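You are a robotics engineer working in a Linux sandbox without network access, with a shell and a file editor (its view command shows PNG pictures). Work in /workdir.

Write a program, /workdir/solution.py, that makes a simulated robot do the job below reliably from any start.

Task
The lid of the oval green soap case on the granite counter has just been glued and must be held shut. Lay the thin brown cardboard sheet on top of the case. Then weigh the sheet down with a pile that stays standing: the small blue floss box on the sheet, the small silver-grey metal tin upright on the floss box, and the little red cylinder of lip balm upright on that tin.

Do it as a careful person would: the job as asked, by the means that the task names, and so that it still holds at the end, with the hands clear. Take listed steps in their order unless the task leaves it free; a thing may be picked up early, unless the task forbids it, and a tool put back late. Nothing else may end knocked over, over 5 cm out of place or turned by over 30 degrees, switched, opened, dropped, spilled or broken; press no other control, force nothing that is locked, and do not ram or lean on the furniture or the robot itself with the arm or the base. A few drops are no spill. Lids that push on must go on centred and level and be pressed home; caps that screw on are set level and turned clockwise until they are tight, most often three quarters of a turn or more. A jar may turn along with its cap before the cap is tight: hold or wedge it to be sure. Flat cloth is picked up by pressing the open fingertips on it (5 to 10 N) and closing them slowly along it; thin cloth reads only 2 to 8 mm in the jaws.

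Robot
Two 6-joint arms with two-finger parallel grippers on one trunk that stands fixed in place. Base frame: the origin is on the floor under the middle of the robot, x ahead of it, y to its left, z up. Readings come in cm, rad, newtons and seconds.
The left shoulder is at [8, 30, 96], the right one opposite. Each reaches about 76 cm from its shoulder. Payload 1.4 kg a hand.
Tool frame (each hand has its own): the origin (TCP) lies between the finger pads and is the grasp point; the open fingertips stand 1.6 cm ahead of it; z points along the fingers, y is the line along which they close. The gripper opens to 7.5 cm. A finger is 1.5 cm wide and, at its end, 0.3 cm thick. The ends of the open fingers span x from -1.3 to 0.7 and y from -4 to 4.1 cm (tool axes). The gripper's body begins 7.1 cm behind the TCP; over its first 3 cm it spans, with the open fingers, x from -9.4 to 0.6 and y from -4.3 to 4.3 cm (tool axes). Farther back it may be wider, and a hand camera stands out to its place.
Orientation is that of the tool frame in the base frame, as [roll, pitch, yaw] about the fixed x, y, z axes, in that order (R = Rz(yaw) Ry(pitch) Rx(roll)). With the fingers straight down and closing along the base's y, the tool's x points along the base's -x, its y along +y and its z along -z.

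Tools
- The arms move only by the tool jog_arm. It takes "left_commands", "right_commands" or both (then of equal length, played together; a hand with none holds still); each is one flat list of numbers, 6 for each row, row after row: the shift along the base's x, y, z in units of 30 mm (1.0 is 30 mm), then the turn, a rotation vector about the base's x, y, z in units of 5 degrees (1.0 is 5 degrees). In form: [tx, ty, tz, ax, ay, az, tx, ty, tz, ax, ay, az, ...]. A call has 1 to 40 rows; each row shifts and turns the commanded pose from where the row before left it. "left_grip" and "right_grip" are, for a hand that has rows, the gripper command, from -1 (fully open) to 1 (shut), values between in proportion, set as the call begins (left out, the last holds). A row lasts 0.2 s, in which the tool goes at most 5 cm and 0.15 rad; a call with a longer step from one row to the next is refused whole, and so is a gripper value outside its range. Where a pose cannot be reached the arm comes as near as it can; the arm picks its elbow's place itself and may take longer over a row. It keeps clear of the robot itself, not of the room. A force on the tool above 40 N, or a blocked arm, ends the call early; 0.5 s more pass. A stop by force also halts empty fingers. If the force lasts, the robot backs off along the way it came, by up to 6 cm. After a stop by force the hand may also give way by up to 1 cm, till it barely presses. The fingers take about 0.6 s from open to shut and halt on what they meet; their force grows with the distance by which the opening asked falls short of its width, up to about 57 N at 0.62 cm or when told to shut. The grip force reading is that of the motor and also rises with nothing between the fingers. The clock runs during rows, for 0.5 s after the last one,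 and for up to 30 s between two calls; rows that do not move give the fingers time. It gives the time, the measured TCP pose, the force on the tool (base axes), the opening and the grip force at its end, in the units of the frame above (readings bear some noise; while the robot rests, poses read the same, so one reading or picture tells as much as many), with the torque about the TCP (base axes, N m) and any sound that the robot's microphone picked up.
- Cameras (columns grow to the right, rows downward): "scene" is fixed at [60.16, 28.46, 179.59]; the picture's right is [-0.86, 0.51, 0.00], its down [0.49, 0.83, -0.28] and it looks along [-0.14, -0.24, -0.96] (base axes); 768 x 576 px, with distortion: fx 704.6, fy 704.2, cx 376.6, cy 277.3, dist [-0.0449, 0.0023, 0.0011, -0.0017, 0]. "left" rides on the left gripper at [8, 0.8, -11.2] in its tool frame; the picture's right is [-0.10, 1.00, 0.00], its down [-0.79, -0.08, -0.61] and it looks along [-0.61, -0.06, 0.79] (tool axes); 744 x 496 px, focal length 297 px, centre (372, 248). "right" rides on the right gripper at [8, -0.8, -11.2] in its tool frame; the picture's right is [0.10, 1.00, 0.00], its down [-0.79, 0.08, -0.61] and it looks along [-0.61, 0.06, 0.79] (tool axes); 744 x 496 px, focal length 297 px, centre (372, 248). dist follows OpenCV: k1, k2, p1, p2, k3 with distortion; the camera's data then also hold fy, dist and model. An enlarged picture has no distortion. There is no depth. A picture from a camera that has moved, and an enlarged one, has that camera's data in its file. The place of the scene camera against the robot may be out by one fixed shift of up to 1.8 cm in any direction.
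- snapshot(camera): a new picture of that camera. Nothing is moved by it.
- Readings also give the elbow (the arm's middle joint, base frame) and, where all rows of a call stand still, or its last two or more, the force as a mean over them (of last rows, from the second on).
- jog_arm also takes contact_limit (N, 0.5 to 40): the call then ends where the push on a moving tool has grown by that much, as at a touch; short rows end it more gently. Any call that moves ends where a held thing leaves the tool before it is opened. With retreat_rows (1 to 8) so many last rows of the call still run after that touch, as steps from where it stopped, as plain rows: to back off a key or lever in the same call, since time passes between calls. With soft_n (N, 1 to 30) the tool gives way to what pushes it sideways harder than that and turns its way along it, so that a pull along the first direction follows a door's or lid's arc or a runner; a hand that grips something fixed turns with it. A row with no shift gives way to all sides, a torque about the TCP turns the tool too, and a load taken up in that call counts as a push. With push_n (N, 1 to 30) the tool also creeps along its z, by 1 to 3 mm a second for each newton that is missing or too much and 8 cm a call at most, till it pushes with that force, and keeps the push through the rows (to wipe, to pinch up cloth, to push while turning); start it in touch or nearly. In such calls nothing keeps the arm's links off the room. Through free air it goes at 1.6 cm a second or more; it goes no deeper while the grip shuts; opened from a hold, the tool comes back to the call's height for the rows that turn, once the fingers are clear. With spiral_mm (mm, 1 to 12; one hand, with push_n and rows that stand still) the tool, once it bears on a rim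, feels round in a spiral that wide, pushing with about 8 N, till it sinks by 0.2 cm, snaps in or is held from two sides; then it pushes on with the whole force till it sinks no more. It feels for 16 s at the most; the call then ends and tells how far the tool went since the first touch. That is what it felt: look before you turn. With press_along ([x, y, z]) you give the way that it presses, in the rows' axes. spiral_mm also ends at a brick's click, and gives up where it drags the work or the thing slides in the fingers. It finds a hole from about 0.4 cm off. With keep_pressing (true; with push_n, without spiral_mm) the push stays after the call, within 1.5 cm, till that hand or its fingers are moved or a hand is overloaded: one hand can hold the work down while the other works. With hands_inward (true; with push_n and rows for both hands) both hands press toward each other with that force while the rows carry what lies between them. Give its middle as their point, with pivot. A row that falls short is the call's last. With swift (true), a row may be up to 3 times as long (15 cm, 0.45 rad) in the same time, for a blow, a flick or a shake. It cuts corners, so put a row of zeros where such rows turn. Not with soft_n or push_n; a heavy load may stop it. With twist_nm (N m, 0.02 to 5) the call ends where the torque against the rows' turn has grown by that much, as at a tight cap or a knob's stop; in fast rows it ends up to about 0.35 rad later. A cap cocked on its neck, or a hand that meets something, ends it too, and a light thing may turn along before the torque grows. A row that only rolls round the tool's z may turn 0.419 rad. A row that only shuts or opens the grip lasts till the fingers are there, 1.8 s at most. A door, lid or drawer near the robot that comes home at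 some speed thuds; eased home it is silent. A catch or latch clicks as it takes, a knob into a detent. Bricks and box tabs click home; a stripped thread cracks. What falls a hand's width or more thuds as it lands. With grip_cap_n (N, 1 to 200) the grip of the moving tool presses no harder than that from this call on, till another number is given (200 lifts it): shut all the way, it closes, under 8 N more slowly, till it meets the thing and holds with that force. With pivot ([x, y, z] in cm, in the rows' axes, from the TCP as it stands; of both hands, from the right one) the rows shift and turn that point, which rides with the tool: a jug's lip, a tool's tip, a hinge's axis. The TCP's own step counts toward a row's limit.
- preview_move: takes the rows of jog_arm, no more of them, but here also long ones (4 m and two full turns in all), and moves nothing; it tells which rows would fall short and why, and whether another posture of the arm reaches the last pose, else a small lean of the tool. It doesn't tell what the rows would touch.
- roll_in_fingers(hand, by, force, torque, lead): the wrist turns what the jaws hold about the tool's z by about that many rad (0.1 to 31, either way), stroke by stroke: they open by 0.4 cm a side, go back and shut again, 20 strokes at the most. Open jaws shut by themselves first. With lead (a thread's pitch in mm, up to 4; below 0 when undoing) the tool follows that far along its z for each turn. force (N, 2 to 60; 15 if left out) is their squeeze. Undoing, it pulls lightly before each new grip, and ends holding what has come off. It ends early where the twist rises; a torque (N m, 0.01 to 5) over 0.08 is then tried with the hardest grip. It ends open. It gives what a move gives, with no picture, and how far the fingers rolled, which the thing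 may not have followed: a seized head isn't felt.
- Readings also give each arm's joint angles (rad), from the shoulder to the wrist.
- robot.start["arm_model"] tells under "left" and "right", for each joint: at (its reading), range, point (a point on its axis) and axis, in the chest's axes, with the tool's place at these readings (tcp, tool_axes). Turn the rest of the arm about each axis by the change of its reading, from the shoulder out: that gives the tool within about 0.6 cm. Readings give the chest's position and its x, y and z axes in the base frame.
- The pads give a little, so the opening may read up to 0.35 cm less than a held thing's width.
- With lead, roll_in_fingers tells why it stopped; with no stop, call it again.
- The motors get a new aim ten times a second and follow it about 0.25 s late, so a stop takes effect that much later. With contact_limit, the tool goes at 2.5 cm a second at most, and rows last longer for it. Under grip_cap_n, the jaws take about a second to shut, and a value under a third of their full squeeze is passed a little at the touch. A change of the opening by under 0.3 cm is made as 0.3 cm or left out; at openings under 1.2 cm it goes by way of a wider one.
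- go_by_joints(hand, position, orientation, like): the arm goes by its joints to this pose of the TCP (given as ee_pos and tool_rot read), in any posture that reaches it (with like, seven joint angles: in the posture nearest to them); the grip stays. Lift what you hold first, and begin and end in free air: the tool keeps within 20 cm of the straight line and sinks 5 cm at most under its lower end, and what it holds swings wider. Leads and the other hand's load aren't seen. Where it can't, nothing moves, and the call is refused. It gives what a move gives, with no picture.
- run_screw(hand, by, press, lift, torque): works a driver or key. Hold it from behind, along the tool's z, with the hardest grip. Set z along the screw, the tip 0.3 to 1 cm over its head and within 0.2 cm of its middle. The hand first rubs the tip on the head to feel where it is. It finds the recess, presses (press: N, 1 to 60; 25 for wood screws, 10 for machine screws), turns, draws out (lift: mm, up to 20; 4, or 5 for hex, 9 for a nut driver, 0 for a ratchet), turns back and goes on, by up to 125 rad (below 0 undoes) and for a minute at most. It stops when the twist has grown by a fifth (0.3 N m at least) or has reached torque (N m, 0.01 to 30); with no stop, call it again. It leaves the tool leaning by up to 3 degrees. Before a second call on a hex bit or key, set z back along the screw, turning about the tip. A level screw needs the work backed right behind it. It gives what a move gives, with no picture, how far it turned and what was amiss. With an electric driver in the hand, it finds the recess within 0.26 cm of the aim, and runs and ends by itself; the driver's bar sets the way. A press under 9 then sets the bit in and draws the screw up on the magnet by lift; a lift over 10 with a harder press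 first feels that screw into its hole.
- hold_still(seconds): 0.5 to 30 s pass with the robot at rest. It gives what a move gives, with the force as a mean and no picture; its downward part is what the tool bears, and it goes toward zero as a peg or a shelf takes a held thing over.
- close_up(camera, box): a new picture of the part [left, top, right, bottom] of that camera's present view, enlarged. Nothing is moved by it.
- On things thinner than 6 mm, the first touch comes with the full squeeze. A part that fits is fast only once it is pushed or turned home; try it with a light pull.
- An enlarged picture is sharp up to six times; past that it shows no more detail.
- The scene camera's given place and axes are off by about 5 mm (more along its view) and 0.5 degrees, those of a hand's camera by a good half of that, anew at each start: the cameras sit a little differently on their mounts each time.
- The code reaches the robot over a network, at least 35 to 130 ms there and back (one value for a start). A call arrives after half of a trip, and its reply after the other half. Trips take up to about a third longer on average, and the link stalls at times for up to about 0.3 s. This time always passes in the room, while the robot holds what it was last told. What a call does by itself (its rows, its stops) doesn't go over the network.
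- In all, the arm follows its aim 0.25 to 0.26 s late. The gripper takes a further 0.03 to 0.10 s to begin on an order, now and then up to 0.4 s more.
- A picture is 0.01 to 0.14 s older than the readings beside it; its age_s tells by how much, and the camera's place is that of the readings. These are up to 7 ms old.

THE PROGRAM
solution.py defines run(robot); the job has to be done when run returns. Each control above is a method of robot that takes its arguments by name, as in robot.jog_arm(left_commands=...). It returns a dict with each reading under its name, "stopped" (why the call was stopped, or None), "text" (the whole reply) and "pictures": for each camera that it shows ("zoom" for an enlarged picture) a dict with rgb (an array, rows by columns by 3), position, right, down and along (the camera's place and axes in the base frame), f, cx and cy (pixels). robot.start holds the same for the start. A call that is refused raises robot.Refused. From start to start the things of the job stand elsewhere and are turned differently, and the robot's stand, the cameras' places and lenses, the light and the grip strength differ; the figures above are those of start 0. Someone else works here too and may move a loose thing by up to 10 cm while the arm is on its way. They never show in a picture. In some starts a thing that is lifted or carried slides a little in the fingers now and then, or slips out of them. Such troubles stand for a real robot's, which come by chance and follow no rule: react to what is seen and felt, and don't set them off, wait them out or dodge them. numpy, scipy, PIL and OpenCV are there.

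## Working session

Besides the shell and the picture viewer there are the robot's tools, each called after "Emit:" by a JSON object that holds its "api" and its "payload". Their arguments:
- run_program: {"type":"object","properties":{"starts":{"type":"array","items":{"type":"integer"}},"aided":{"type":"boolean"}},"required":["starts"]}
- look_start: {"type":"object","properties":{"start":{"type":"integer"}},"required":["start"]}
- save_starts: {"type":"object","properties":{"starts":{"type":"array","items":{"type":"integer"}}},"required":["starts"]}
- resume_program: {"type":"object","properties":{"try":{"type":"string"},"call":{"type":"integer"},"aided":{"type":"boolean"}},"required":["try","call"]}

Start 0 reads:
clock: 0.0
left_ee_pos: [39.62, 30.08, 88.47]
left_tool_rot: [3.134, -0.006, 3.134]
left_ft_force: [-0.1, 0.3, 0.2]
left_ft_torque: [-0.01, -0.01, 0.04]
left_grip_width: 7.49
left_gripper_force: 0.1
left_joint angles: [0.002, 0.468, 0.0, 1.627, 1.051, 1.578, -0.005]
left_elbow: [19.92, 30.0, 119.59]
right_ee_pos: [39.81, -30.05, 88.47]
right_tool_rot: [3.138, 0.005, -3.141]
right_ft_force: [-1.0, -0.4, 0.0]
right_ft_torque: [0.04, 0.0, 0.0]
right_grip_width: 7.49
right_gripper_force: 0.1
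right_joint angles: [-0.003, 0.466, 0.0, 1.628, 1.042, 1.567, -0.003]
right_elbow: [19.89, -30.01, 119.61]
chest position: [0.0, 0.0, 95.99]
chest axes: [[1.0, 0.0, 0.0], [0.0, 1.0, 0.0], [0.0, 0.0, 1.0]]
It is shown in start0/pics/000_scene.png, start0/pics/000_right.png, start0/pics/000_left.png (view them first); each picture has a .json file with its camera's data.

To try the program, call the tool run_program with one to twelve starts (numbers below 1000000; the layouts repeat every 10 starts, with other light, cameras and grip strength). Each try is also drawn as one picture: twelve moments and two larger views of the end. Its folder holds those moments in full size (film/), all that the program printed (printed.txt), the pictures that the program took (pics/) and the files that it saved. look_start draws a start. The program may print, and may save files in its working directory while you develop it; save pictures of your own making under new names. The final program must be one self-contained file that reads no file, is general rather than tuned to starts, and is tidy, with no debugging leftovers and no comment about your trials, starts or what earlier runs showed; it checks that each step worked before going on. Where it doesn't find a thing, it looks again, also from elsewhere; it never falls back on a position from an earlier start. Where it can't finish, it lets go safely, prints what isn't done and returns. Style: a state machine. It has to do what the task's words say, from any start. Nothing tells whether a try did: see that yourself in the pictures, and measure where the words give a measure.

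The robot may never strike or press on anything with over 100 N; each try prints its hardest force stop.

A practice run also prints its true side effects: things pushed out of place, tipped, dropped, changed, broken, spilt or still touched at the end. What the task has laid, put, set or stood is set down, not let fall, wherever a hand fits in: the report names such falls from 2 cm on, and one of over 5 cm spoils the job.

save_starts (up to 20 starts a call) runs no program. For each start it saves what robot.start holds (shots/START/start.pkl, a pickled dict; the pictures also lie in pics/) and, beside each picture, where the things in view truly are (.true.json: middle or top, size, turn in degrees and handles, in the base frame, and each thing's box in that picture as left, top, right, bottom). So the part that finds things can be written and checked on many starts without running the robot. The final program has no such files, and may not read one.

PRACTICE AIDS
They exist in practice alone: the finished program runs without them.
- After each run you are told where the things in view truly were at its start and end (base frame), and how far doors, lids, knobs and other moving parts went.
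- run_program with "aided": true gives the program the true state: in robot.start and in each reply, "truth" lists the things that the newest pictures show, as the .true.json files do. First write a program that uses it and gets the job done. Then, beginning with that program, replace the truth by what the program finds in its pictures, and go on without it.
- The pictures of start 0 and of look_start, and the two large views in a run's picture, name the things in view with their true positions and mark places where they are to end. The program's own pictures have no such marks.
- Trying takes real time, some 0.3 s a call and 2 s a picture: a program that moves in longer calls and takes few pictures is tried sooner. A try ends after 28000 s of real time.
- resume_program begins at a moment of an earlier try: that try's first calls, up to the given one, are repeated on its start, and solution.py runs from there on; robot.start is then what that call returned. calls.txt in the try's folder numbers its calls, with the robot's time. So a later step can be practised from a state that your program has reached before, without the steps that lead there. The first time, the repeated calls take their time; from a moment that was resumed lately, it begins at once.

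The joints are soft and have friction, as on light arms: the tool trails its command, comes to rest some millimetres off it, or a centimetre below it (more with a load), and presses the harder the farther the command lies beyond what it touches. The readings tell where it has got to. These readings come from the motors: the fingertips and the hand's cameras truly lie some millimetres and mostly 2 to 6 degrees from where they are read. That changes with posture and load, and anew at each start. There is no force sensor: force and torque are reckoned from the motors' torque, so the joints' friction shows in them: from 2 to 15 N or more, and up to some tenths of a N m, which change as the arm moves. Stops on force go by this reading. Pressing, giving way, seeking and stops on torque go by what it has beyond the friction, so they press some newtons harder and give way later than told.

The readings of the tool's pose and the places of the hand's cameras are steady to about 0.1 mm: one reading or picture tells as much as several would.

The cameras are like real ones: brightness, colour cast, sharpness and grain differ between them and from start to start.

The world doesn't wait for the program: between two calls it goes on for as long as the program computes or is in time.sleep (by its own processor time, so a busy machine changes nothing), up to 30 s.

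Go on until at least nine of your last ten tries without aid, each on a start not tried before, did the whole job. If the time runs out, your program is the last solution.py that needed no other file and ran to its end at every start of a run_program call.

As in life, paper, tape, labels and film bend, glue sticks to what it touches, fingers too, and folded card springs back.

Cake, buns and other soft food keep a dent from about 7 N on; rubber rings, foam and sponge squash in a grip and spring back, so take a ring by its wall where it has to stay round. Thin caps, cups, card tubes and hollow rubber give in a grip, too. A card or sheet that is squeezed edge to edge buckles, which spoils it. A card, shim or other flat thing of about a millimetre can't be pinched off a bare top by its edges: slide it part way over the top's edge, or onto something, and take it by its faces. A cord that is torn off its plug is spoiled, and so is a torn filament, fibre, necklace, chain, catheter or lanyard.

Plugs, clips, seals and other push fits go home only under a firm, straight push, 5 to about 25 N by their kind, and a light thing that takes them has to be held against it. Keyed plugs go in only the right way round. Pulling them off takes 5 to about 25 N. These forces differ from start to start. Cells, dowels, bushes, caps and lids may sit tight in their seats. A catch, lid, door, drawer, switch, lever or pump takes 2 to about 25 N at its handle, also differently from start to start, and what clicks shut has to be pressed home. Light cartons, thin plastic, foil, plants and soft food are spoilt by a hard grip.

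```bash
cd /workdir; ls -laR . | head -50; cat start0/pics/*.json; nproc; python3 -V; pip list 2>/dev/null | head -50
```

```text
.:
total 16
drwxr-xr-x  4 agent agent 4096 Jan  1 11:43 .
drwxr-xr-x 22 root  root  4096 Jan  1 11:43 ..
drwxr-xr-x  2 agent agent 4096 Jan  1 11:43 pics
drwxr-xr-x  3 agent agent 4096 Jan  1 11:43 start0

./pics:
total 8
drwxr-xr-x 2 agent agent 4096 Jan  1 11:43 .
drwxr-xr-x 4 agent agent 4096 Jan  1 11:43 ..

./start0:
total 12
drwxr-xr-x 3 agent agent 4096 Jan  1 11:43 .
drwxr-xr-x 4 agent agent 4096 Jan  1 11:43 ..
drwxr-xr-x 2 agent agent 4096 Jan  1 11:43 pics

./start0/pics:
total 1608
drwxr-xr-x 2 agent agent   4096 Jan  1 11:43 .
drwxr-xr-x 3 agent agent   4096 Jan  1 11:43 ..
-rw-r--r-- 1 agent agent    196 Jan  1  1970 000_left.json
-rw-r--r-- 1 agent agent 451224 Jan  1  1970 000_left.png
-rw-r--r-- 1 agent agent    195 Jan  1  1970 000_right.json
-rw-r--r-- 1 agent agent 506903 Jan  1  1970 000_right.png
-rw-r--r-- 1 agent agent    273 Jan  1  1970 000_scene.json
-rw-r--r-- 1 agent agent 660458 Jan  1  1970 000_scene.png
{"position": [31.59, 30.95, 99.71], "right": [0.1031, 0.9946, 0.0075], "down": [0.7895, -0.0864, 0.6078], "along": [0.6051, -0.0568, -0.7941], "f": 297.2, "cx": 372.0, "cy": 248.0, "age_s": 0.021}{"position": [31.83, -30.96, 99.55], "right": [-0.0999, 0.995, 0.0046], "down": [0.7838, 0.0759, 0.6163], "along": [0.6129, 0.0652, -0.7874], "f": 297.2, "cx": 372.0, "cy": 248.0, "age_s": 0.042}{"position": [60.16, 28.46, 179.59], "right": [-0.859, 0.5119, 0.0], "down": [0.4921, 0.8257, -0.2758], "along": [-0.1412, -0.2369, -0.9612], "f": 704.6, "cx": 376.6, "cy": 277.3, "fy": 704.2, "dist": [-0.0449, 0.0023, 0.0011, -0.0017, 0], "model": "radial", "age_s": 0.06}2
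Python 3.13.15
```

View /workdir/start0/pics/000_scene.png

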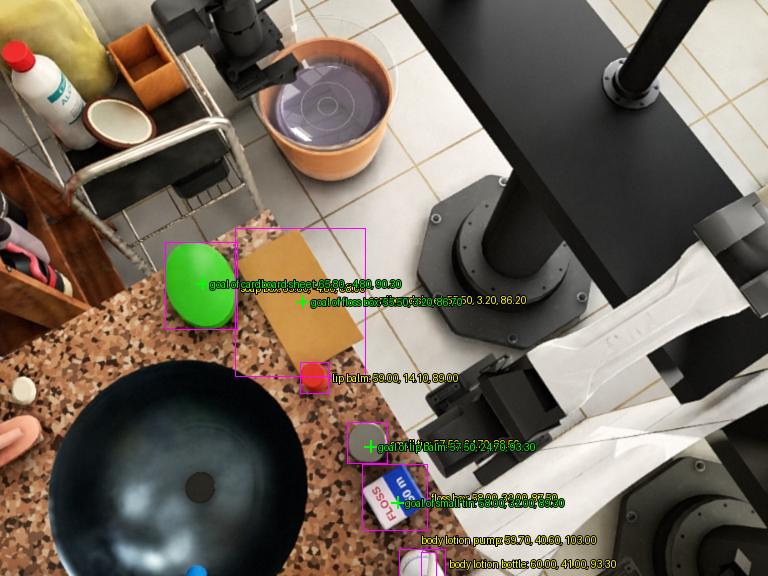

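View /workdir/start0/pics/000_right.png

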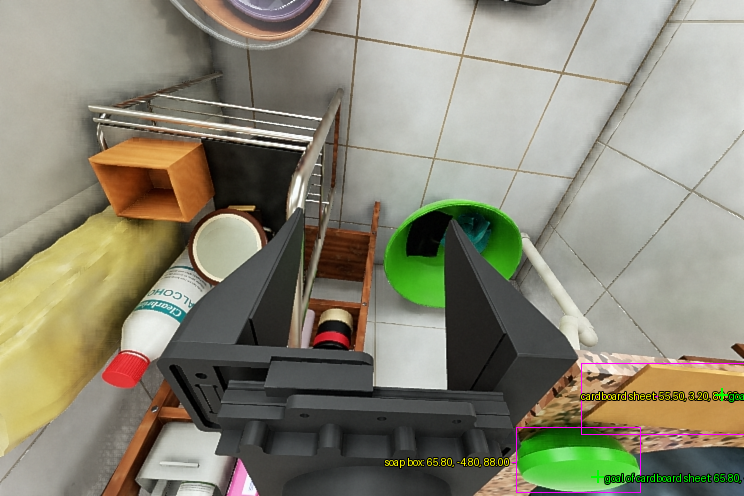

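View /workdir/start0/pics/000_left.png

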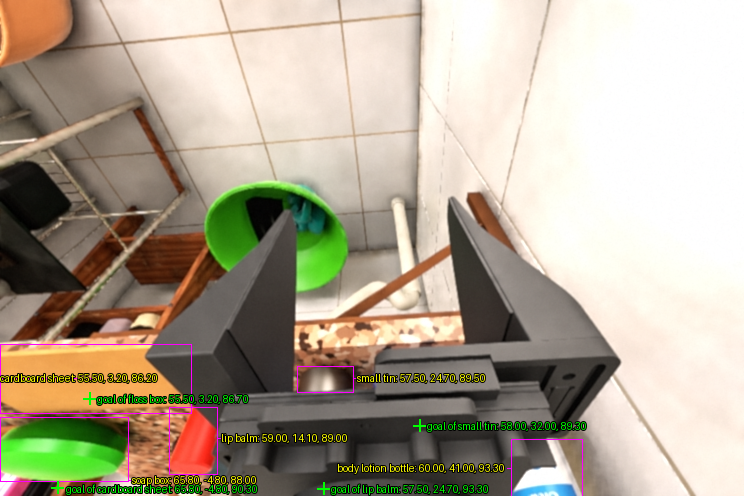

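Emit:
{"api": "save_starts", "payload": {"starts": [0,1,2,3,4,5,6,7,8,9,10,11,12,13,14,15,16,17,18,19]}}

```text
shots/0: start.pkl, pics/000_scene.true.json, pics/000_right.true.json, pics/000_left.true.json
shots/1: start.pkl, pics/000_scene.true.json, pics/000_right.true.json, pics/000_left.true.json
shots/2: start.pkl, pics/000_scene.true.json, pics/000_right.true.json, pics/000_left.true.json
shots/3: start.pkl, pics/000_scene.true.json, pics/000_right.true.json, pics/000_left.true.json
shots/4: start.pkl, pics/000_scene.true.json, pics/000_right.true.json, pics/000_left.true.json
shots/5: start.pkl, pics/000_scene.true.json, pics/000_right.true.json, pics/000_left.true.json
shots/6: start.pkl, pics/000_scene.true.json, pics/000_right.true.json, pics/000_left.true.json
shots/7: start.pkl, pics/000_scene.true.json, pics/000_right.true.json, pics/000_left.true.json
shots/8: start.pkl, pics/000_scene.true.json, pics/000_right.true.json, pics/000_left.true.json
shots/9: start.pkl, pics/000_scene.true.json, pics/000_right.true.json, pics/000_left.true.json
shots/10: start.pkl, pics/000_scene.true.json, pics/000_right.true.json, pics/000_left.true.json
shots/11: start.pkl, pics/000_scene.true.json, pics/000_right.true.json, pics/000_left.true.json
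shots/12: start.pkl, pics/000_scene.true.json, pics/000_right.true.json, pics/000_left.true.json
shots/13: start.pkl, pics/000_scene.true.json, pics/000_right.true.json, pics/000_left.true.json
shots/14: start.pkl, pics/000_scene.true.json, pics/000_right.true.json, pics/000_left.true.json
shots/15: start.pkl, pics/000_scene.true.json, pics/000_right.true.json, pics/000_left.true.json
shots/16: start.pkl, pics/000_scene.true.json, pics/000_right.true.json, pics/000_left.true.json
shots/17: start.pkl, pics/000_scene.true.json, pics/000_right.true.json, pics/000_left.true.json
shots/18: start.pkl, pics/000_scene.true.json, pics/000_right.true.json, pics/000_left.true.json
shots/19: start.pkl, pics/000_scene.true.json, pics/000_right.true.json, pics/000_left.true.json
```

```bash
cd /workdir; ls shots shots/0 shots/0/pics; cat shots/0/pics/*scene*.true.json; python3 -c "
import numpy, scipy, cv2, PIL; print(numpy.__version__, scipy.__version__, cv2.__version__, PIL.__version__)
import pickle
d=pickle.load(open('shots/0/start.pkl','rb'))
for k,v in d.items():
    if k=='pictures':
        for c,p in v.items(): print(c,{a:(b if a!='rgb' else b.shape) for a,b in p.items()})
    else: print(k,v)
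"
```

```text
shots:
0
1
10
11
12
13
14
15
16
17
18
19
2
3
4
5
6
7
8
9

shots/0:
pics
start.pkl

shots/0/pics:
000_left.json
000_left.png
000_left.true.json
000_right.json
000_right.png
000_right.true.json
000_scene.json
000_scene.png
000_scene.true.json
{"time_s": 0.0, "things": [{"name": "cardboard sheet", "centre": [55.5, 3.2, 86.2], "size": [18.5, 10.0, 0.4], "yaw": -90.0, "tilt": 0, "foot_top_z": [86.0, 86.4], "box": [235, 228, 365, 376]}, {"name": "soap box", "centre": [65.8, -4.8, 88.0], "size": [12.9, 9.2, 4.0], "yaw": -94.0, "tilt": 0, "foot_top_z": [86.0, 90.0], "box": [165, 242, 237, 329]}, {"name": "floss box", "centre": [58.0, 32.0, 87.5], "size": [5.8, 6.2, 3.0], "yaw": -90.0, "tilt": 0, "foot_top_z": [86.0, 89.0], "box": [362, 464, 427, 530]}, {"name": "small tin", "centre": [57.5, 24.7, 89.5], "size": [4.8, 4.8, 7.0], "yaw": -158.0, "tilt": 0, "foot_top_z": [86.0, 93.0], "box": [347, 422, 387, 463]}, {"name": "lip balm", "centre": [59.0, 14.1, 89.0], "size": [3.2, 3.2, 6.0], "yaw": -90.0, "tilt": 0, "foot_top_z": [86.0, 92.0], "box": [300, 362, 328, 393]}, {"name": "body lotion bottle", "centre": [60.0, 41.0, 93.3], "size": [4.6, 4.6, 14.7], "yaw": -40.0, "tilt": 0, "foot_top_z": [86.0, 100.7], "box": [399, 549, 445, 581]}, {"name": "body lotion pump", "centre": [59.7, 40.6, 103.0], "handles": [[60.0, 41.0, 103.8]], "moves": "slides", "axis": [0.0, 0.0, -1.0], "now": -0.0, "shut_open": [0.0, 1.3], "box": [421, 552, 436, 581]}]}2.3.5 1.16.1 4.12.0 12.3.0
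stopped None
text clock: 0.0
left_ee_pos: [39.62, 30.08, 88.47]
left_tool_rot: [3.134, -0.006, 3.134]
left_ft_force: [-0.1, 0.3, 0.2]
left_ft_torque: [-0.01, -0.01, 0.04]
left_grip_width: 7.49
left_gripper_force: 0.1
left_joint angles: [0.002, 0.468, 0.0, 1.627, 1.051, 1.578, -0.005]
left_elbow: [19.92, 30.0, 119.59]
right_ee_pos: [39.81, -30.05, 88.47]
right_tool_rot: [3.138, 0.005, -3.141]
right_ft_force: [-1.0, -0.4, 0.0]
right_ft_torque: [0.04, 0.0, 0.0]
right_grip_width: 7.49
right_gripper_force: 0.1
right_joint angles: [-0.003, 0.466, 0.0, 1.628, 1.042, 1.567, -0.003]
right_elbow: [19.89, -30.01, 119.61]
chest position: [0.0, 0.0, 95.99]
chest axes: [[1.0, 0.0, 0.0], [0.0, 1.0, 0.0], [0.0, 0.0, 1.0]]
clock 0.0
left_ee_pos [39.62, 30.08, 88.47]
left_tool_rot [3.134, -0.006, 3.134]
left_ft_force [-0.1, 0.3, 0.2]
left_ft_torque [-0.01, -0.01, 0.04]
left_grip_width 7.49
left_gripper_force 0.1
left_joint angles [0.002, 0.468, 0.0, 1.627, 1.051, 1.578, -0.005]
left_elbow [19.92, 30.0, 119.59]
right_ee_pos [39.81, -30.05, 88.47]
right_tool_rot [3.138, 0.005, -3.141]
right_ft_force [-1.0, -0.4, 0.0]
right_ft_torque [0.04, 0.0, 0.0]
right_grip_width 7.49
right_gripper_force 0.1
right_joint angles [-0.003, 0.466, 0.0, 1.628, 1.042, 1.567, -0.003]
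right_elbow [19.89, -30.01, 119.61]
chest position [0.0, 0.0, 95.99]
chest axes [[1.0, 0.0, 0.0], [0.0, 1.0, 0.0], [0.0, 0.0, 1.0]]
scene {'position': array([ 60.16,  28.46, 179.59]), 'right': array([-0.859 ,  0.5119,  0.    ]), 'down': array([ 0.4921,  0.8257, -0.2758]), 'along': array([-0.1412, -0.2369, -0.9612]), 'f': 704.6, 'cx': 376.6, 'cy': 277.3, 'fy': 704.2, 'dist': array([-0.0449,  0.0023,  0.0011, -0.0017,  0.    ]), 'model': 'radial', 'age_s': 0.06, 'rgb': (576, 768, 3)}
right {'position': array([ 31.83, -30.96,  99.55]), 'right': array([-0.0999,  0.995 ,  0.0046]), 'down': array([0.7838, 0.0759, 0.6163]), 'along': array([ 0.6129,  0.0652, -0.7874]), 'f': 297.2, 'cx': 372.0, 'cy': 248.0, 'age_s': 0.042, 'rgb': (496, 744, 3)}
left {'position': array([31.59, 30.95, 99.71]), 'right': array([0.1031, 0.9946, 0.0075]), 'down': array([ 0.7895, -0.0864,  0.6078]), 'along': array([ 0.6051, -0.0568, -0.7941]), 'f': 297.2, 'cx': 372.0, 'cy': 248.0, 'age_s': 0.021, 'rgb': (496, 744, 3)}
arm_model {'left': {'at': [0.00192, 0.46792, 0.0, 1.62682, 1.05139, 1.57813, -0.00506], 'range': [[-2.58309, 3.01942], [-1.53589, 2.05949], [0.0, 0.0], [0.03491, 3.05433], [-1.53589, 1.53589], [0.03491, 3.10669], [-2.05949, 2.05949]], 'point': [[6.0, 30.0, -4.09], [8.0, 29.99, 0.0], [8.0, 29.99, 0.0], [19.91, 29.97, 23.56], [44.12, 29.92, 16.5], [48.04, 29.92, 9.08], [44.07, 29.95, 5.57]], 'axis': [[0.0, 0.0, -1.0], [0.002, 1.0, 0.0], [0.0, 0.0, 0.0], [0.002, 1.0, 0.0], [0.002, 1.0, 0.0], [1.0, -0.002, -0.0046], [0.0046, -0.0073, 1.0]], 'slides': [False, False, False, False, False, False, False], 'tcp': [39.61, 30.08, -7.51], 'tool_axes': [[-1.0, 0.007, 0.0047], [0.007, 1.0, 0.0073], [-0.0046, 0.0073, -1.0]]}, 'right': {'at': [-0.00349, 0.46653, 0.0, 1.62857, 1.04196, 1.56678, -0.00419], 'range':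 [[-2.58309, 3.01942], [-1.53589, 2.05949], [0.0, 0.0], [0.03491, 3.05433], [-1.53589, 1.53589], [0.03491, 3.10669], [-2.05949, 2.05949]], 'point': [[6.0, -30.0, -4.09], [8.0, -30.0, 0.0], [8.0, -30.0, 0.0], [19.87, -30.05, 23.58], [44.09, -30.13, 16.51], [48.07, -30.15, 9.12], [44.14, -30.12, 5.58]], 'axis': [[0.0, 0.0, 1.0], [0.0035, 1.0, 0.0], [0.0, 0.0, 0.0], [0.0035, 1.0, 0.0], [0.0035, 1.0, 0.0], [-1.0, 0.0035, -0.0046], [0.0046, 0.0039, -1.0]], 'slides': [False, False, False, False, False, False, False], 'tcp': [39.8, -30.07, -7.54], 'tool_axes': [[-1.0, -0.0007, -0.0046], [-0.0007, 1.0, 0.0039], [0.0046, 0.0039, -1.0]]}}
```

```bash
cd /workdir; mkdir -p dev; cat > dev/ov.py <<'E'
import pickle, json, numpy as np, cv2
ims=[]
for s in range(20):
    d=pickle.load(open(f'shots/{s}/start.pkl','rb'))
    t=json.load(open(f'shots/{s}/pics/000_scene.true.json'))
    p=d['scene'] if 'scene' in d else d['pictures']['scene']
    print(s, p['position'], p['along'], p['f'], d['left_ee_pos'], d['right_ee_pos'])
    for th in t['things']:
        if 'size' in th: print('    ',th['name'], th['centre'], th['size'], th['yaw'], th['tilt'])
    im=p['rgb'].copy(); cv2.putText(im,str(s),(10,40),0,1.3,(255,0,255),3)
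    ims.append(im)
for k in range(0,20,4):
    g=np.vstack([np.hstack(ims[k:k+2]),np.hstack(ims[k+2:k+4])])
    cv2.imwrite(f'dev/ov{k}.png',g[...,::-1])
print(d.keys())
E
python3 dev/ov.py
```

```text
0 [ 60.16  28.46 179.59] [-0.1412 -0.2369 -0.9612] 704.6 [39.62, 30.08, 88.47] [39.81, -30.05, 88.47]
     cardboard sheet [55.5, 3.2, 86.2] [18.5, 10.0, 0.4] -90.0 0
     soap box [65.8, -4.8, 88.0] [12.9, 9.2, 4.0] -94.0 0
     floss box [58.0, 32.0, 87.5] [5.8, 6.2, 3.0] -90.0 0
     small tin [57.5, 24.7, 89.5] [4.8, 4.8, 7.0] -158.0 0
     lip balm [59.0, 14.1, 89.0] [3.2, 3.2, 6.0] -90.0 0
     body lotion bottle [60.0, 41.0, 93.3] [4.6, 4.6, 14.7] -40.0 0
1 [ 74.29  -4.98 221.63] [-0.2033  0.197  -0.9591] 757.9 [39.76, 30.05, 88.55] [39.74, -29.97, 88.44]
     cardboard sheet [45.5, 18.2, 86.2] [18.5, 10.0, 0.4] -90.0 0
     soap box [64.0, 10.1, 88.0] [12.9, 9.2, 4.0] 179.0 0
     floss box [53.3, 48.0, 87.5] [5.8, 6.2, 3.0] -86.0 0
     small tin [51.9, 36.1, 89.5] [4.8, 4.8, 7.0] 13.0 0
     lip balm [49.0, 29.1, 89.0] [3.2, 3.2, 6.0] -90.0 0
     body lotion bottle [50.0, 56.0, 93.3] [4.6, 4.6, 14.7] -40.0 0
     hand wash bottle [57.5, 56.2, 91.8] [4.8, 4.8, 11.7] -10.0 0
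     soap tub [68.5, 53.6, 89.0] [10.6, 10.6, 6.0] -90.0 0
     round soap cake [68.5, 53.6, 90.5] [8.2, 8.2, 8.3] -90.0 0
     cleaning alcohol bottle [64.5, -45.2, 64.4] [8.2, 8.2, 28.8] -100.0 0
     wooden box [46.5, -48.2, 55.0] [11.2, 9.5, 10.0] -87.0 0
     stand mirror [56.3, -37.5, 54.3] [15.4, 7.5, 8.5] -82.0 0
2 [ 49.57  -9.78 181.89] [-0.1244  0.1989 -0.9721] 676.7 [30.77, 30.27, 88.44] [39.83, -30.05, 88.39]
     cardboard sheet [45.5, 3.2, 86.2] [18.5, 10.0, 0.4] -90.0 0
     soap box [60.3, -3.1, 88.0] [12.9, 9.2, 4.0] 6.0 0
     floss box [49.0, 31.4, 87.5] [5.8, 6.2, 3.0] 2.0 0
     small tin [46.7, 23.4, 89.5] [4.8, 4.8, 7.0] 58.0 0
     lip balm [49.0, 14.1, 89.0] [3.2, 3.2, 6.0] -90.0 0
     body lotion bottle [50.0, 41.0, 93.3] [4.6, 4.6, 14.7] -40.0 0
     hand wash bottle [57.5, 41.2, 91.8] [4.8, 4.8, 11.7] -10.0 0
     soap tub [68.5, 38.6, 89.0] [10.6, 10.6, 6.0] -90.0 0
     round soap cake [68.5, 38.6, 90.5] [8.2, 8.2, 8.3] -90.0 0
     lid [64.5, -60.2, 77.7] [4.2, 4.2, 2.8] -100.0 0
3 [ 42.28  32.92 217.77] [-0.0013 -0.1577 -0.9875] 757.9 [39.68, 29.85, 88.56] [39.72, -29.87, 88.42]
     cardboard sheet [45.5, 8.2, 86.2] [18.5, 10.0, 0.4] -90.0 0
     soap box [66.1, -0.1, 88.0] [12.9, 9.2, 4.0] 157.0 0
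     floss box [45.7, 36.5, 87.5] [5.8, 6.2, 3.0] 131.0 0
     small tin [56.6, 35.6, 89.5] [4.8, 4.8, 7.0] 64.0 0
     lip balm [49.0, 19.1, 89.0] [3.2, 3.2, 6.0] -90.0 0
     body lotion bottle [50.0, 46.0, 93.3] [4.6, 4.6, 14.7] -40.0 0
     hand wash bottle [57.5, 46.2, 91.8] [4.8, 4.8, 11.7] -10.0 0
     soap tub [68.5, 43.6, 89.0] [10.6, 10.6, 6.0] -90.0 0
     round soap cake [68.5, 43.6, 90.5] [8.2, 8.2, 8.3] -90.0 0
     lid [64.5, -55.2, 77.7] [4.2, 4.2, 2.8] -100.0 0
     cleaning alcohol bottle [64.5, -55.2, 64.4] [8.2, 8.2, 28.8] -100.0 0
     stand mirror [56.3, -47.5, 54.3] [15.4, 7.5, 8.5] -82.0 0
4 [ 76.96  20.4  185.08] [-0.3431 -0.054  -0.9377] 718.9 [39.7, 30.04, 88.5] [39.72, -30.3, 88.41]
     cardboard sheet [50.5, 18.2, 86.2] [18.5, 10.0, 0.4] -90.0 0
     soap box [63.4, 9.5, 88.0] [12.9, 9.2, 4.0] 99.0 0
     floss box [51.4, 46.1, 87.5] [5.8, 6.2, 3.0] -104.0 0
     small tin [55.4, 34.6, 89.5] [4.8, 4.8, 7.0] 90.0 0
     lip balm [54.0, 29.1, 89.0] [3.2, 3.2, 6.0] -90.0 0
     body lotion bottle [55.0, 56.0, 93.3] [4.6, 4.6, 14.7] -40.0 0
     hand wash bottle [62.5, 56.2, 91.8] [4.8, 4.8, 11.7] -10.0 0
     lid [69.5, -45.2, 77.7] [4.2, 4.2, 2.8] -100.0 0
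     wooden box [51.5, -48.2, 55.0] [11.2, 9.5, 10.0] -87.0 0
     soap tub [73.5, 53.6, 89.0] [10.6, 10.6, 6.0] -90.0 0
     round soap cake [73.5, 53.6, 90.5] [8.2, 8.2, 8.3] -90.0 0
     cleaning alcohol bottle [69.5, -45.2, 64.4] [8.2, 8.2, 28.8] -100.0 0
5 [ 61.02   7.42 182.43] [-0.2268  0.0729 -0.9712] 651.2 [30.65, 29.82, 88.46] [39.69, -29.81, 88.43]
     cardboard sheet [40.5, 8.2, 86.2] [18.5, 10.0, 0.4] -90.0 0
     soap box [58.2, -1.0, 88.0] [12.9, 9.2, 4.0] -17.0 0
     floss box [43.9, 36.0, 87.5] [5.8, 6.2, 3.0] 164.0 0
     small tin [46.8, 26.3, 89.5] [4.8, 4.8, 7.0] -129.0 0
     lip balm [44.0, 19.1, 89.0] [3.2, 3.2, 6.0] -90.0 0
     body lotion bottle [45.0, 46.0, 93.3] [4.6, 4.6, 14.7] -40.0 0
     hand wash bottle [52.5, 46.2, 91.8] [4.8, 4.8, 11.7] -10.0 0
     lid [59.5, -55.2, 77.7] [4.2, 4.2, 2.8] -100.0 0
     soap tub [63.5, 43.6, 89.0] [10.6, 10.6, 6.0] -90.0 0
     round soap cake [63.5, 43.6, 90.5] [8.2, 8.2, 8.3] -90.0 0
     cleaning alcohol bottle [59.5, -55.2, 64.4] [8.2, 8.2, 28.8] -100.0 0
     stand mirror [51.3, -47.5, 54.3] [15.4, 7.5, 8.5] -82.0 0
6 [ 42.71  11.94 181.2 ] [-0.0562 -0.0076 -0.9984] 689.1 [30.48, 30.02, 88.52] [39.88, -29.99, 88.56]
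     cardboard sheet [40.5, 8.2, 86.2] [18.5, 10.0, 0.4] -90.0 0
     soap box [53.2, -0.1, 88.0] [12.9, 9.2, 4.0] -10.0 0
     floss box [47.5, 29.7, 87.5] [5.8, 6.2, 3.0] 5.0 0
     small tin [40.3, 27.1, 89.5] [4.8, 4.8, 7.0] 84.0 0
     lip balm [44.0, 19.1, 89.0] [3.2, 3.2, 6.0] -90.0 0
     body lotion bottle [45.0, 46.0, 93.3] [4.6, 4.6, 14.7] -40.0 0
     hand wash bottle [52.5, 46.2, 91.8] [4.8, 4.8, 11.7] -10.0 0
     lid [59.5, -55.2, 77.7] [4.2, 4.2, 2.8] -100.0 0
     soap tub [63.5, 43.6, 89.0] [10.6, 10.6, 6.0] -90.0 0
     round soap cake [63.5, 43.6, 90.5] [8.2, 8.2, 8.3] -90.0 0
     cleaning alcohol bottle [59.5, -55.2, 64.4] [8.2, 8.2, 28.8] -100.0 0
     stand mirror [51.3, -47.5, 54.3] [15.4, 7.5, 8.5] -82.0 0
7 [ 70.36  -1.18 183.86] [-0.2696  0.2042 -0.9411] 699.2 [30.67, 30.18, 88.53] [39.77, -29.79, 88.45]
     cardboard sheet [45.5, 13.2, 86.2] [18.5, 10.0, 0.4] -90.0 0
     soap box [61.0, 6.7, 88.0] [12.9, 9.2, 4.0] 11.0 0
     floss box [45.9, 41.9, 87.5] [5.8, 6.2, 3.0] 36.0 0
     small tin [45.9, 31.5, 89.5] [4.8, 4.8, 7.0] 93.0 0
     lip balm [49.0, 24.1, 89.0] [3.2, 3.2, 6.0] -90.0 0
     body lotion bottle [50.0, 51.0, 93.3] [4.6, 4.6, 14.7] -40.0 0
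     lid [64.5, -50.2, 77.7] [4.2, 4.2, 2.8] -100.0 0
     hand wash bottle [57.5, 51.2, 91.8] [4.8, 4.8, 11.7] -10.0 0
     cleaning alcohol bottle [64.5, -50.2, 64.4] [8.2, 8.2, 28.8] -100.0 0
     wooden box [46.5, -53.2, 55.0] [11.2, 9.5, 10.0] -87.0 0
     soap tub [68.5, 48.6, 89.0] [10.6, 10.6, 6.0] -90.0 0
     round soap cake [68.5, 48.6, 90.5] [8.2, 8.2, 8.3] -90.0 0
8 [ 50.97  25.71 220.73] [-0.0325 -0.0611 -0.9976] 757.9 [39.91, 29.86, 88.55] [39.78, -29.96, 88.46]
     cardboard sheet [50.5, 13.2, 86.2] [18.5, 10.0, 0.4] -90.0 0
     soap box [62.9, 4.6, 88.0] [12.9, 9.2, 4.0] -95.0 0
     floss box [51.2, 34.3, 87.5] [5.8, 6.2, 3.0] -21.0 0
     small tin [61.1, 40.1, 89.5] [4.8, 4.8, 7.0] -26.0 0
     lip balm [54.0, 24.1, 89.0] [3.2, 3.2, 6.0] -90.0 0
     body lotion bottle [55.0, 51.0, 93.3] [4.6, 4.6, 14.7] -40.0 0
     hand wash bottle [62.5, 51.2, 91.8] [4.8, 4.8, 11.7] -10.0 0
     lid [69.5, -50.2, 77.7] [4.2, 4.2, 2.8] -100.0 0
     soap tub [73.5, 48.6, 89.0] [10.6, 10.6, 6.0] -90.0 0
     round soap cake [73.5, 48.6, 90.5] [8.2, 8.2, 8.3] -90.0 0
     wooden box [51.5, -53.2, 55.0] [11.2, 9.5, 10.0] -87.0 0
     cleaning alcohol bottle [69.5, -50.2, 64.4] [8.2, 8.2, 28.8] -100.0 0
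9 [ 59.74   8.39 185.39] [-0.0529  0.0285 -0.9982] 674.3 [39.51, 29.98, 89.18] [39.67, -30.25, 88.42]
     cardboard sheet [55.5, 3.2, 86.2] [18.5, 10.0, 0.4] -90.0 0
     soap box [70.4, -4.5, 88.0] [12.9, 9.2, 4.0] -109.0 0
     floss box [60.5, 31.9, 87.5] [5.8, 6.2, 3.0] -10.0 0
     small tin [56.3, 21.9, 89.5] [4.8, 4.8, 7.0] 6.0 0
     lip balm [59.0, 14.1, 89.0] [3.2, 3.2, 6.0] -90.0 0
     body lotion bottle [60.0, 41.0, 93.3] [4.6, 4.6, 14.7] -40.0 0
     hand wash bottle [67.5, 41.2, 91.8] [4.8, 4.8, 11.7] -10.0 0
     soap tub [78.5, 38.6, 89.0] [10.6, 10.6, 6.0] -90.0 0
     round soap cake [78.5, 38.6, 90.5] [8.2, 8.2, 8.3] -90.0 0
10 [ 34.56 -17.23 180.16] [ 0.2155  0.3557 -0.9094] 750.2 [39.62, 30.15, 88.64] [39.87, -29.99, 88.56]
     cardboard sheet [55.5, 3.2, 86.2] [18.5, 10.0, 0.4] -90.0 0
     soap box [65.8, -4.8, 88.0] [12.9, 9.2, 4.0] -94.0 0
     floss box [58.0, 32.0, 87.5] [5.8, 6.2, 3.0] -90.0 0
     small tin [57.5, 24.7, 89.5] [4.8, 4.8, 7.0] -158.0 0
     lip balm [59.0, 14.1, 89.0] [3.2, 3.2, 6.0] -90.0 0
     body lotion bottle [60.0, 41.0, 93.3] [4.6, 4.6, 14.7] -40.0 0
     hand wash bottle [67.5, 41.2, 91.8] [4.8, 4.8, 11.7] -10.0 0
     soap tub [78.5, 38.6, 89.0] [10.6, 10.6, 6.0] -90.0 0
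     round soap cake [78.5, 38.6, 90.5] [8.2, 8.2, 8.3] -90.0 0
11 [ 68.17   4.49 187.92] [-0.199   0.1963 -0.9601] 746.6 [39.78, 30.05, 88.54] [39.72, -29.98, 88.45]
     cardboard sheet [45.5, 18.2, 86.2] [18.5, 10.0, 0.4] -90.0 0
     soap box [64.0, 10.1, 88.0] [12.9, 9.2, 4.0] 179.0 0
     floss box [53.3, 48.0, 87.5] [5.8, 6.2, 3.0] -86.0 0
     small tin [51.9, 36.1, 89.5] [4.8, 4.8, 7.0] 13.0 0
     lip balm [49.0, 29.1, 89.0] [3.2, 3.2, 6.0] -90.0 0
     body lotion bottle [50.0, 56.0, 93.3] [4.6, 4.6, 14.7] -40.0 0
     hand wash bottle [57.5, 56.2, 91.8] [4.8, 4.8, 11.7] -10.0 0
     soap tub [68.5, 53.6, 89.0] [10.6, 10.6, 6.0] -90.0 0
     round soap cake [68.5, 53.6, 90.5] [8.2, 8.2, 8.3] -90.0 0
     cleaning alcohol bottle [64.5, -45.2, 64.4] [8.2, 8.2, 28.8] -100.0 0
     wooden box [46.5, -48.2, 55.0] [11.2, 9.5, 10.0] -87.0 0
     stand mirror [56.3, -37.5, 54.3] [15.4, 7.5, 8.5] -82.0 0
12 [ 57.15 -16.22 179.68] [-0.1906  0.2676 -0.9445] 670.0 [30.79, 29.78, 88.45] [39.82, -29.97, 88.33]
     cardboard sheet [45.5, 3.2, 86.2] [18.5, 10.0, 0.4] -90.0 0
     soap box [60.3, -3.1, 88.0] [12.9, 9.2, 4.0] 6.0 0
     floss box [49.0, 31.4, 87.5] [5.8, 6.2, 3.0] 2.0 0
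     small tin [46.7, 23.4, 89.5] [4.8, 4.8, 7.0] 58.0 0
     lip balm [49.0, 14.1, 89.0] [3.2, 3.2, 6.0] -90.0 0
     body lotion bottle [50.0, 41.0, 93.3] [4.6, 4.6, 14.7] -40.0 0
     hand wash bottle [57.5, 41.2, 91.8] [4.8, 4.8, 11.7] -10.0 0
     soap tub [68.5, 38.6, 89.0] [10.6, 10.6, 6.0] -90.0 0
     round soap cake [68.5, 38.6, 90.5] [8.2, 8.2, 8.3] -90.0 0
     lid [64.5, -60.2, 77.7] [4.2, 4.2, 2.8] -100.0 0
13 [ 60.22  26.22 218.67] [-0.0827 -0.135  -0.9874] 757.9 [39.64, 30.07, 88.41] [39.72, -29.88, 88.42]
     cardboard sheet [45.5, 8.2, 86.2] [18.5, 10.0, 0.4] -90.0 0
     soap box [66.1, -0.1, 88.0] [12.9, 9.2, 4.0] 157.0 0
     floss box [45.7, 36.5, 87.5] [5.8, 6.2, 3.0] 131.0 0
     small tin [56.6, 35.6, 89.5] [4.8, 4.8, 7.0] 64.0 0
     lip balm [49.0, 19.1, 89.0] [3.2, 3.2, 6.0] -90.0 0
     body lotion bottle [50.0, 46.0, 93.3] [4.6, 4.6, 14.7] -40.0 0
     hand wash bottle [57.5, 46.2, 91.8] [4.8, 4.8, 11.7] -10.0 0
     soap tub [68.5, 43.6, 89.0] [10.6, 10.6, 6.0] -90.0 0
     round soap cake [68.5, 43.6, 90.5] [8.2, 8.2, 8.3] -90.0 0
     lid [64.5, -55.2, 77.7] [4.2, 4.2, 2.8] -100.0 0
     cleaning alcohol bottle [64.5, -55.2, 64.4] [8.2, 8.2, 28.8] -100.0 0
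     stand mirror [56.3, -47.5, 54.3] [15.4, 7.5, 8.5] -82.0 0
14 [ 49.4   31.13 187.74] [-0.0527 -0.1633 -0.9852] 574.8 [39.67, 30.05, 88.51] [39.73, -30.02, 88.45]
     cardboard sheet [50.5, 18.2, 86.2] [18.5, 10.0, 0.4] -90.0 0
     soap box [63.4, 9.5, 88.0] [12.9, 9.2, 4.0] 99.0 0
     floss box [51.4, 46.1, 87.5] [5.8, 6.2, 3.0] -104.0 0
     small tin [55.4, 34.6, 89.5] [4.8, 4.8, 7.0] 90.0 0
     lip balm [54.0, 29.1, 89.0] [3.2, 3.2, 6.0] -90.0 0
     body lotion bottle [55.0, 56.0, 93.3] [4.6, 4.6, 14.7] -40.0 0
     hand wash bottle [62.5, 56.2, 91.8] [4.8, 4.8, 11.7] -10.0 0
     lid [69.5, -45.2, 77.7] [4.2, 4.2, 2.8] -100.0 0
     wooden box [51.5, -48.2, 55.0] [11.2, 9.5, 10.0] -87.0 0
     soap tub [73.5, 53.6, 89.0] [10.6, 10.6, 6.0] -90.0 0
     round soap cake [73.5, 53.6, 90.5] [8.2, 8.2, 8.3] -90.0 0
     cleaning alcohol bottle [69.5, -45.2, 64.4] [8.2, 8.2, 28.8] -100.0 0
15 [ 37.13  16.38 183.95] [ 0.0022 -0.0738 -0.9973] 607.2 [30.63, 30.04, 88.44] [39.66, -29.84, 88.42]
     cardboard sheet [40.5, 8.2, 86.2] [18.5, 10.0, 0.4] -90.0 0
     soap box [58.2, -1.0, 88.0] [12.9, 9.2, 4.0] -17.0 0
     floss box [43.9, 36.0, 87.5] [5.8, 6.2, 3.0] 164.0 0
     small tin [46.8, 26.3, 89.5] [4.8, 4.8, 7.0] -129.0 0
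     lip balm [44.0, 19.1, 89.0] [3.2, 3.2, 6.0] -90.0 0
     body lotion bottle [45.0, 46.0, 93.3] [4.6, 4.6, 14.7] -40.0 0
     hand wash bottle [52.5, 46.2, 91.8] [4.8, 4.8, 11.7] -10.0 0
     lid [59.5, -55.2, 77.7] [4.2, 4.2, 2.8] -100.0 0
     soap tub [63.5, 43.6, 89.0] [10.6, 10.6, 6.0] -90.0 0
     round soap cake [63.5, 43.6, 90.5] [8.2, 8.2, 8.3] -90.0 0
     cleaning alcohol bottle [59.5, -55.2, 64.4] [8.2, 8.2, 28.8] -100.0 0
     stand mirror [51.3, -47.5, 54.3] [15.4, 7.5, 8.5] -82.0 0
16 [ 66.39   1.86 177.03] [-0.3448  0.1218 -0.9307] 651.3 [30.51, 30.03, 88.45] [39.82, -30.11, 88.41]
     cardboard sheet [40.5, 8.2, 86.2] [18.5, 10.0, 0.4] -90.0 0
     soap box [53.2, -0.1, 88.0] [12.9, 9.2, 4.0] -10.0 0
     floss box [47.5, 29.7, 87.5] [5.8, 6.2, 3.0] 5.0 0
     small tin [40.3, 27.1, 89.5] [4.8, 4.8, 7.0] 84.0 0
     lip balm [44.0, 19.1, 89.0] [3.2, 3.2, 6.0] -90.0 0
     body lotion bottle [45.0, 46.0, 93.3] [4.6, 4.6, 14.7] -40.0 0
     hand wash bottle [52.5, 46.2, 91.8] [4.8, 4.8, 11.7] -10.0 0
     lid [59.5, -55.2, 77.7] [4.2, 4.2, 2.8] -100.0 0
     soap tub [63.5, 43.6, 89.0] [10.6, 10.6, 6.0] -90.0 0
     round soap cake [63.5, 43.6, 90.5] [8.2, 8.2, 8.3] -90.0 0
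     cleaning alcohol bottle [59.5, -55.2, 64.4] [8.2, 8.2, 28.8] -100.0 0
     stand mirror [51.3, -47.5, 54.3] [15.4, 7.5, 8.5] -82.0 0
     cotton pad pack [82.5, -39.3, 85.7] [5.0, 4.0, 18.5] -102.0 0
17 [ 63.62 -12.17 183.82] [-0.2347  0.2816 -0.9304] 717.4 [30.7, 30.03, 88.57] [39.77, -30.04, 88.48]
     cardboard sheet [45.5, 13.2, 86.2] [18.5, 10.0, 0.4] -90.0 0
     soap box [61.0, 6.7, 88.0] [12.9, 9.2, 4.0] 11.0 0
     floss box [45.9, 41.9, 87.5] [5.8, 6.2, 3.0] 36.0 0
     small tin [45.9, 31.5, 89.5] [4.8, 4.8, 7.0] 93.0 0
     lip balm [49.0, 24.1, 89.0] [3.2, 3.2, 6.0] -90.0 0
     body lotion bottle [50.0, 51.0, 93.3] [4.6, 4.6, 14.7] -40.0 0
     lid [64.5, -50.2, 77.7] [4.2, 4.2, 2.8] -100.0 0
     hand wash bottle [57.5, 51.2, 91.8] [4.8, 4.8, 11.7] -10.0 0
     cleaning alcohol bottle [64.5, -50.2, 64.4] [8.2, 8.2, 28.8] -100.0 0
     wooden box [46.5, -53.2, 55.0] [11.2, 9.5, 10.0] -87.0 0
     soap tub [68.5, 48.6, 89.0] [10.6, 10.6, 6.0] -90.0 0
     round soap cake [68.5, 48.6, 90.5] [8.2, 8.2, 8.3] -90.0 0
18 [ 47.13  26.24 220.65] [-0.0053 -0.0788 -0.9969] 757.9 [39.92, 30.19, 88.5] [39.78, -29.97, 88.48]
     cardboard sheet [50.5, 13.2, 86.2] [18.5, 10.0, 0.4] -90.0 0
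     soap box [62.9, 4.6, 88.0] [12.9, 9.2, 4.0] -95.0 0
     floss box [51.2, 34.3, 87.5] [5.8, 6.2, 3.0] -21.0 0
     small tin [61.1, 40.1, 89.5] [4.8, 4.8, 7.0] -26.0 0
     lip balm [54.0, 24.1, 89.0] [3.2, 3.2, 6.0] -90.0 0
     body lotion bottle [55.0, 51.0, 93.3] [4.6, 4.6, 14.7] -40.0 0
     hand wash bottle [62.5, 51.2, 91.8] [4.8, 4.8, 11.7] -10.0 0
     lid [69.5, -50.2, 77.7] [4.2, 4.2, 2.8] -100.0 0
     soap tub [73.5, 48.6, 89.0] [10.6, 10.6, 6.0] -90.0 0
     round soap cake [73.5, 48.6, 90.5] [8.2, 8.2, 8.3] -90.0 0
     wooden box [51.5, -53.2, 55.0] [11.2, 9.5, 10.0] -87.0 0
     cleaning alcohol bottle [69.5, -50.2, 64.4] [8.2, 8.2, 28.8] -100.0 0
19 [ 65.22  23.77 182.  ] [-0.1589 -0.1928 -0.9683] 727.7 [39.32, 30.12, 89.04] [39.79, -29.99, 88.55]
     cardboard sheet [55.5, 3.2, 86.2] [18.5, 10.0, 0.4] -90.0 0
     soap box [70.4, -4.5, 88.0] [12.9, 9.2, 4.0] -109.0 0
     floss box [60.5, 31.9, 87.5] [5.8, 6.2, 3.0] -10.0 0
     small tin [56.3, 21.9, 89.5] [4.8, 4.8, 7.0] 6.0 0
     lip balm [59.0, 14.1, 89.0] [3.2, 3.2, 6.0] -90.0 0
     body lotion bottle [60.0, 41.0, 93.3] [4.6, 4.6, 14.7] -40.0 0
     hand wash bottle [67.5, 41.2, 91.8] [4.8, 4.8, 11.7] -10.0 0
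     round soap cake [78.5, 38.6, 90.5] [8.2, 8.2, 8.3] -90.0 0
dict_keys(['stopped', 'text', 'clock', 'left_ee_pos', 'left_tool_rot', 'left_ft_force', 'left_ft_torque', 'left_grip_width', 'left_gripper_force', 'left_joint angles', 'left_elbow', 'right_ee_pos', 'right_tool_rot', 'right_ft_force', 'right_ft_torque', 'right_grip_width', 'right_gripper_force', 'right_joint angles', 'right_elbow', 'chest position', 'chest axes', 'pictures', 'arm_model'])
```

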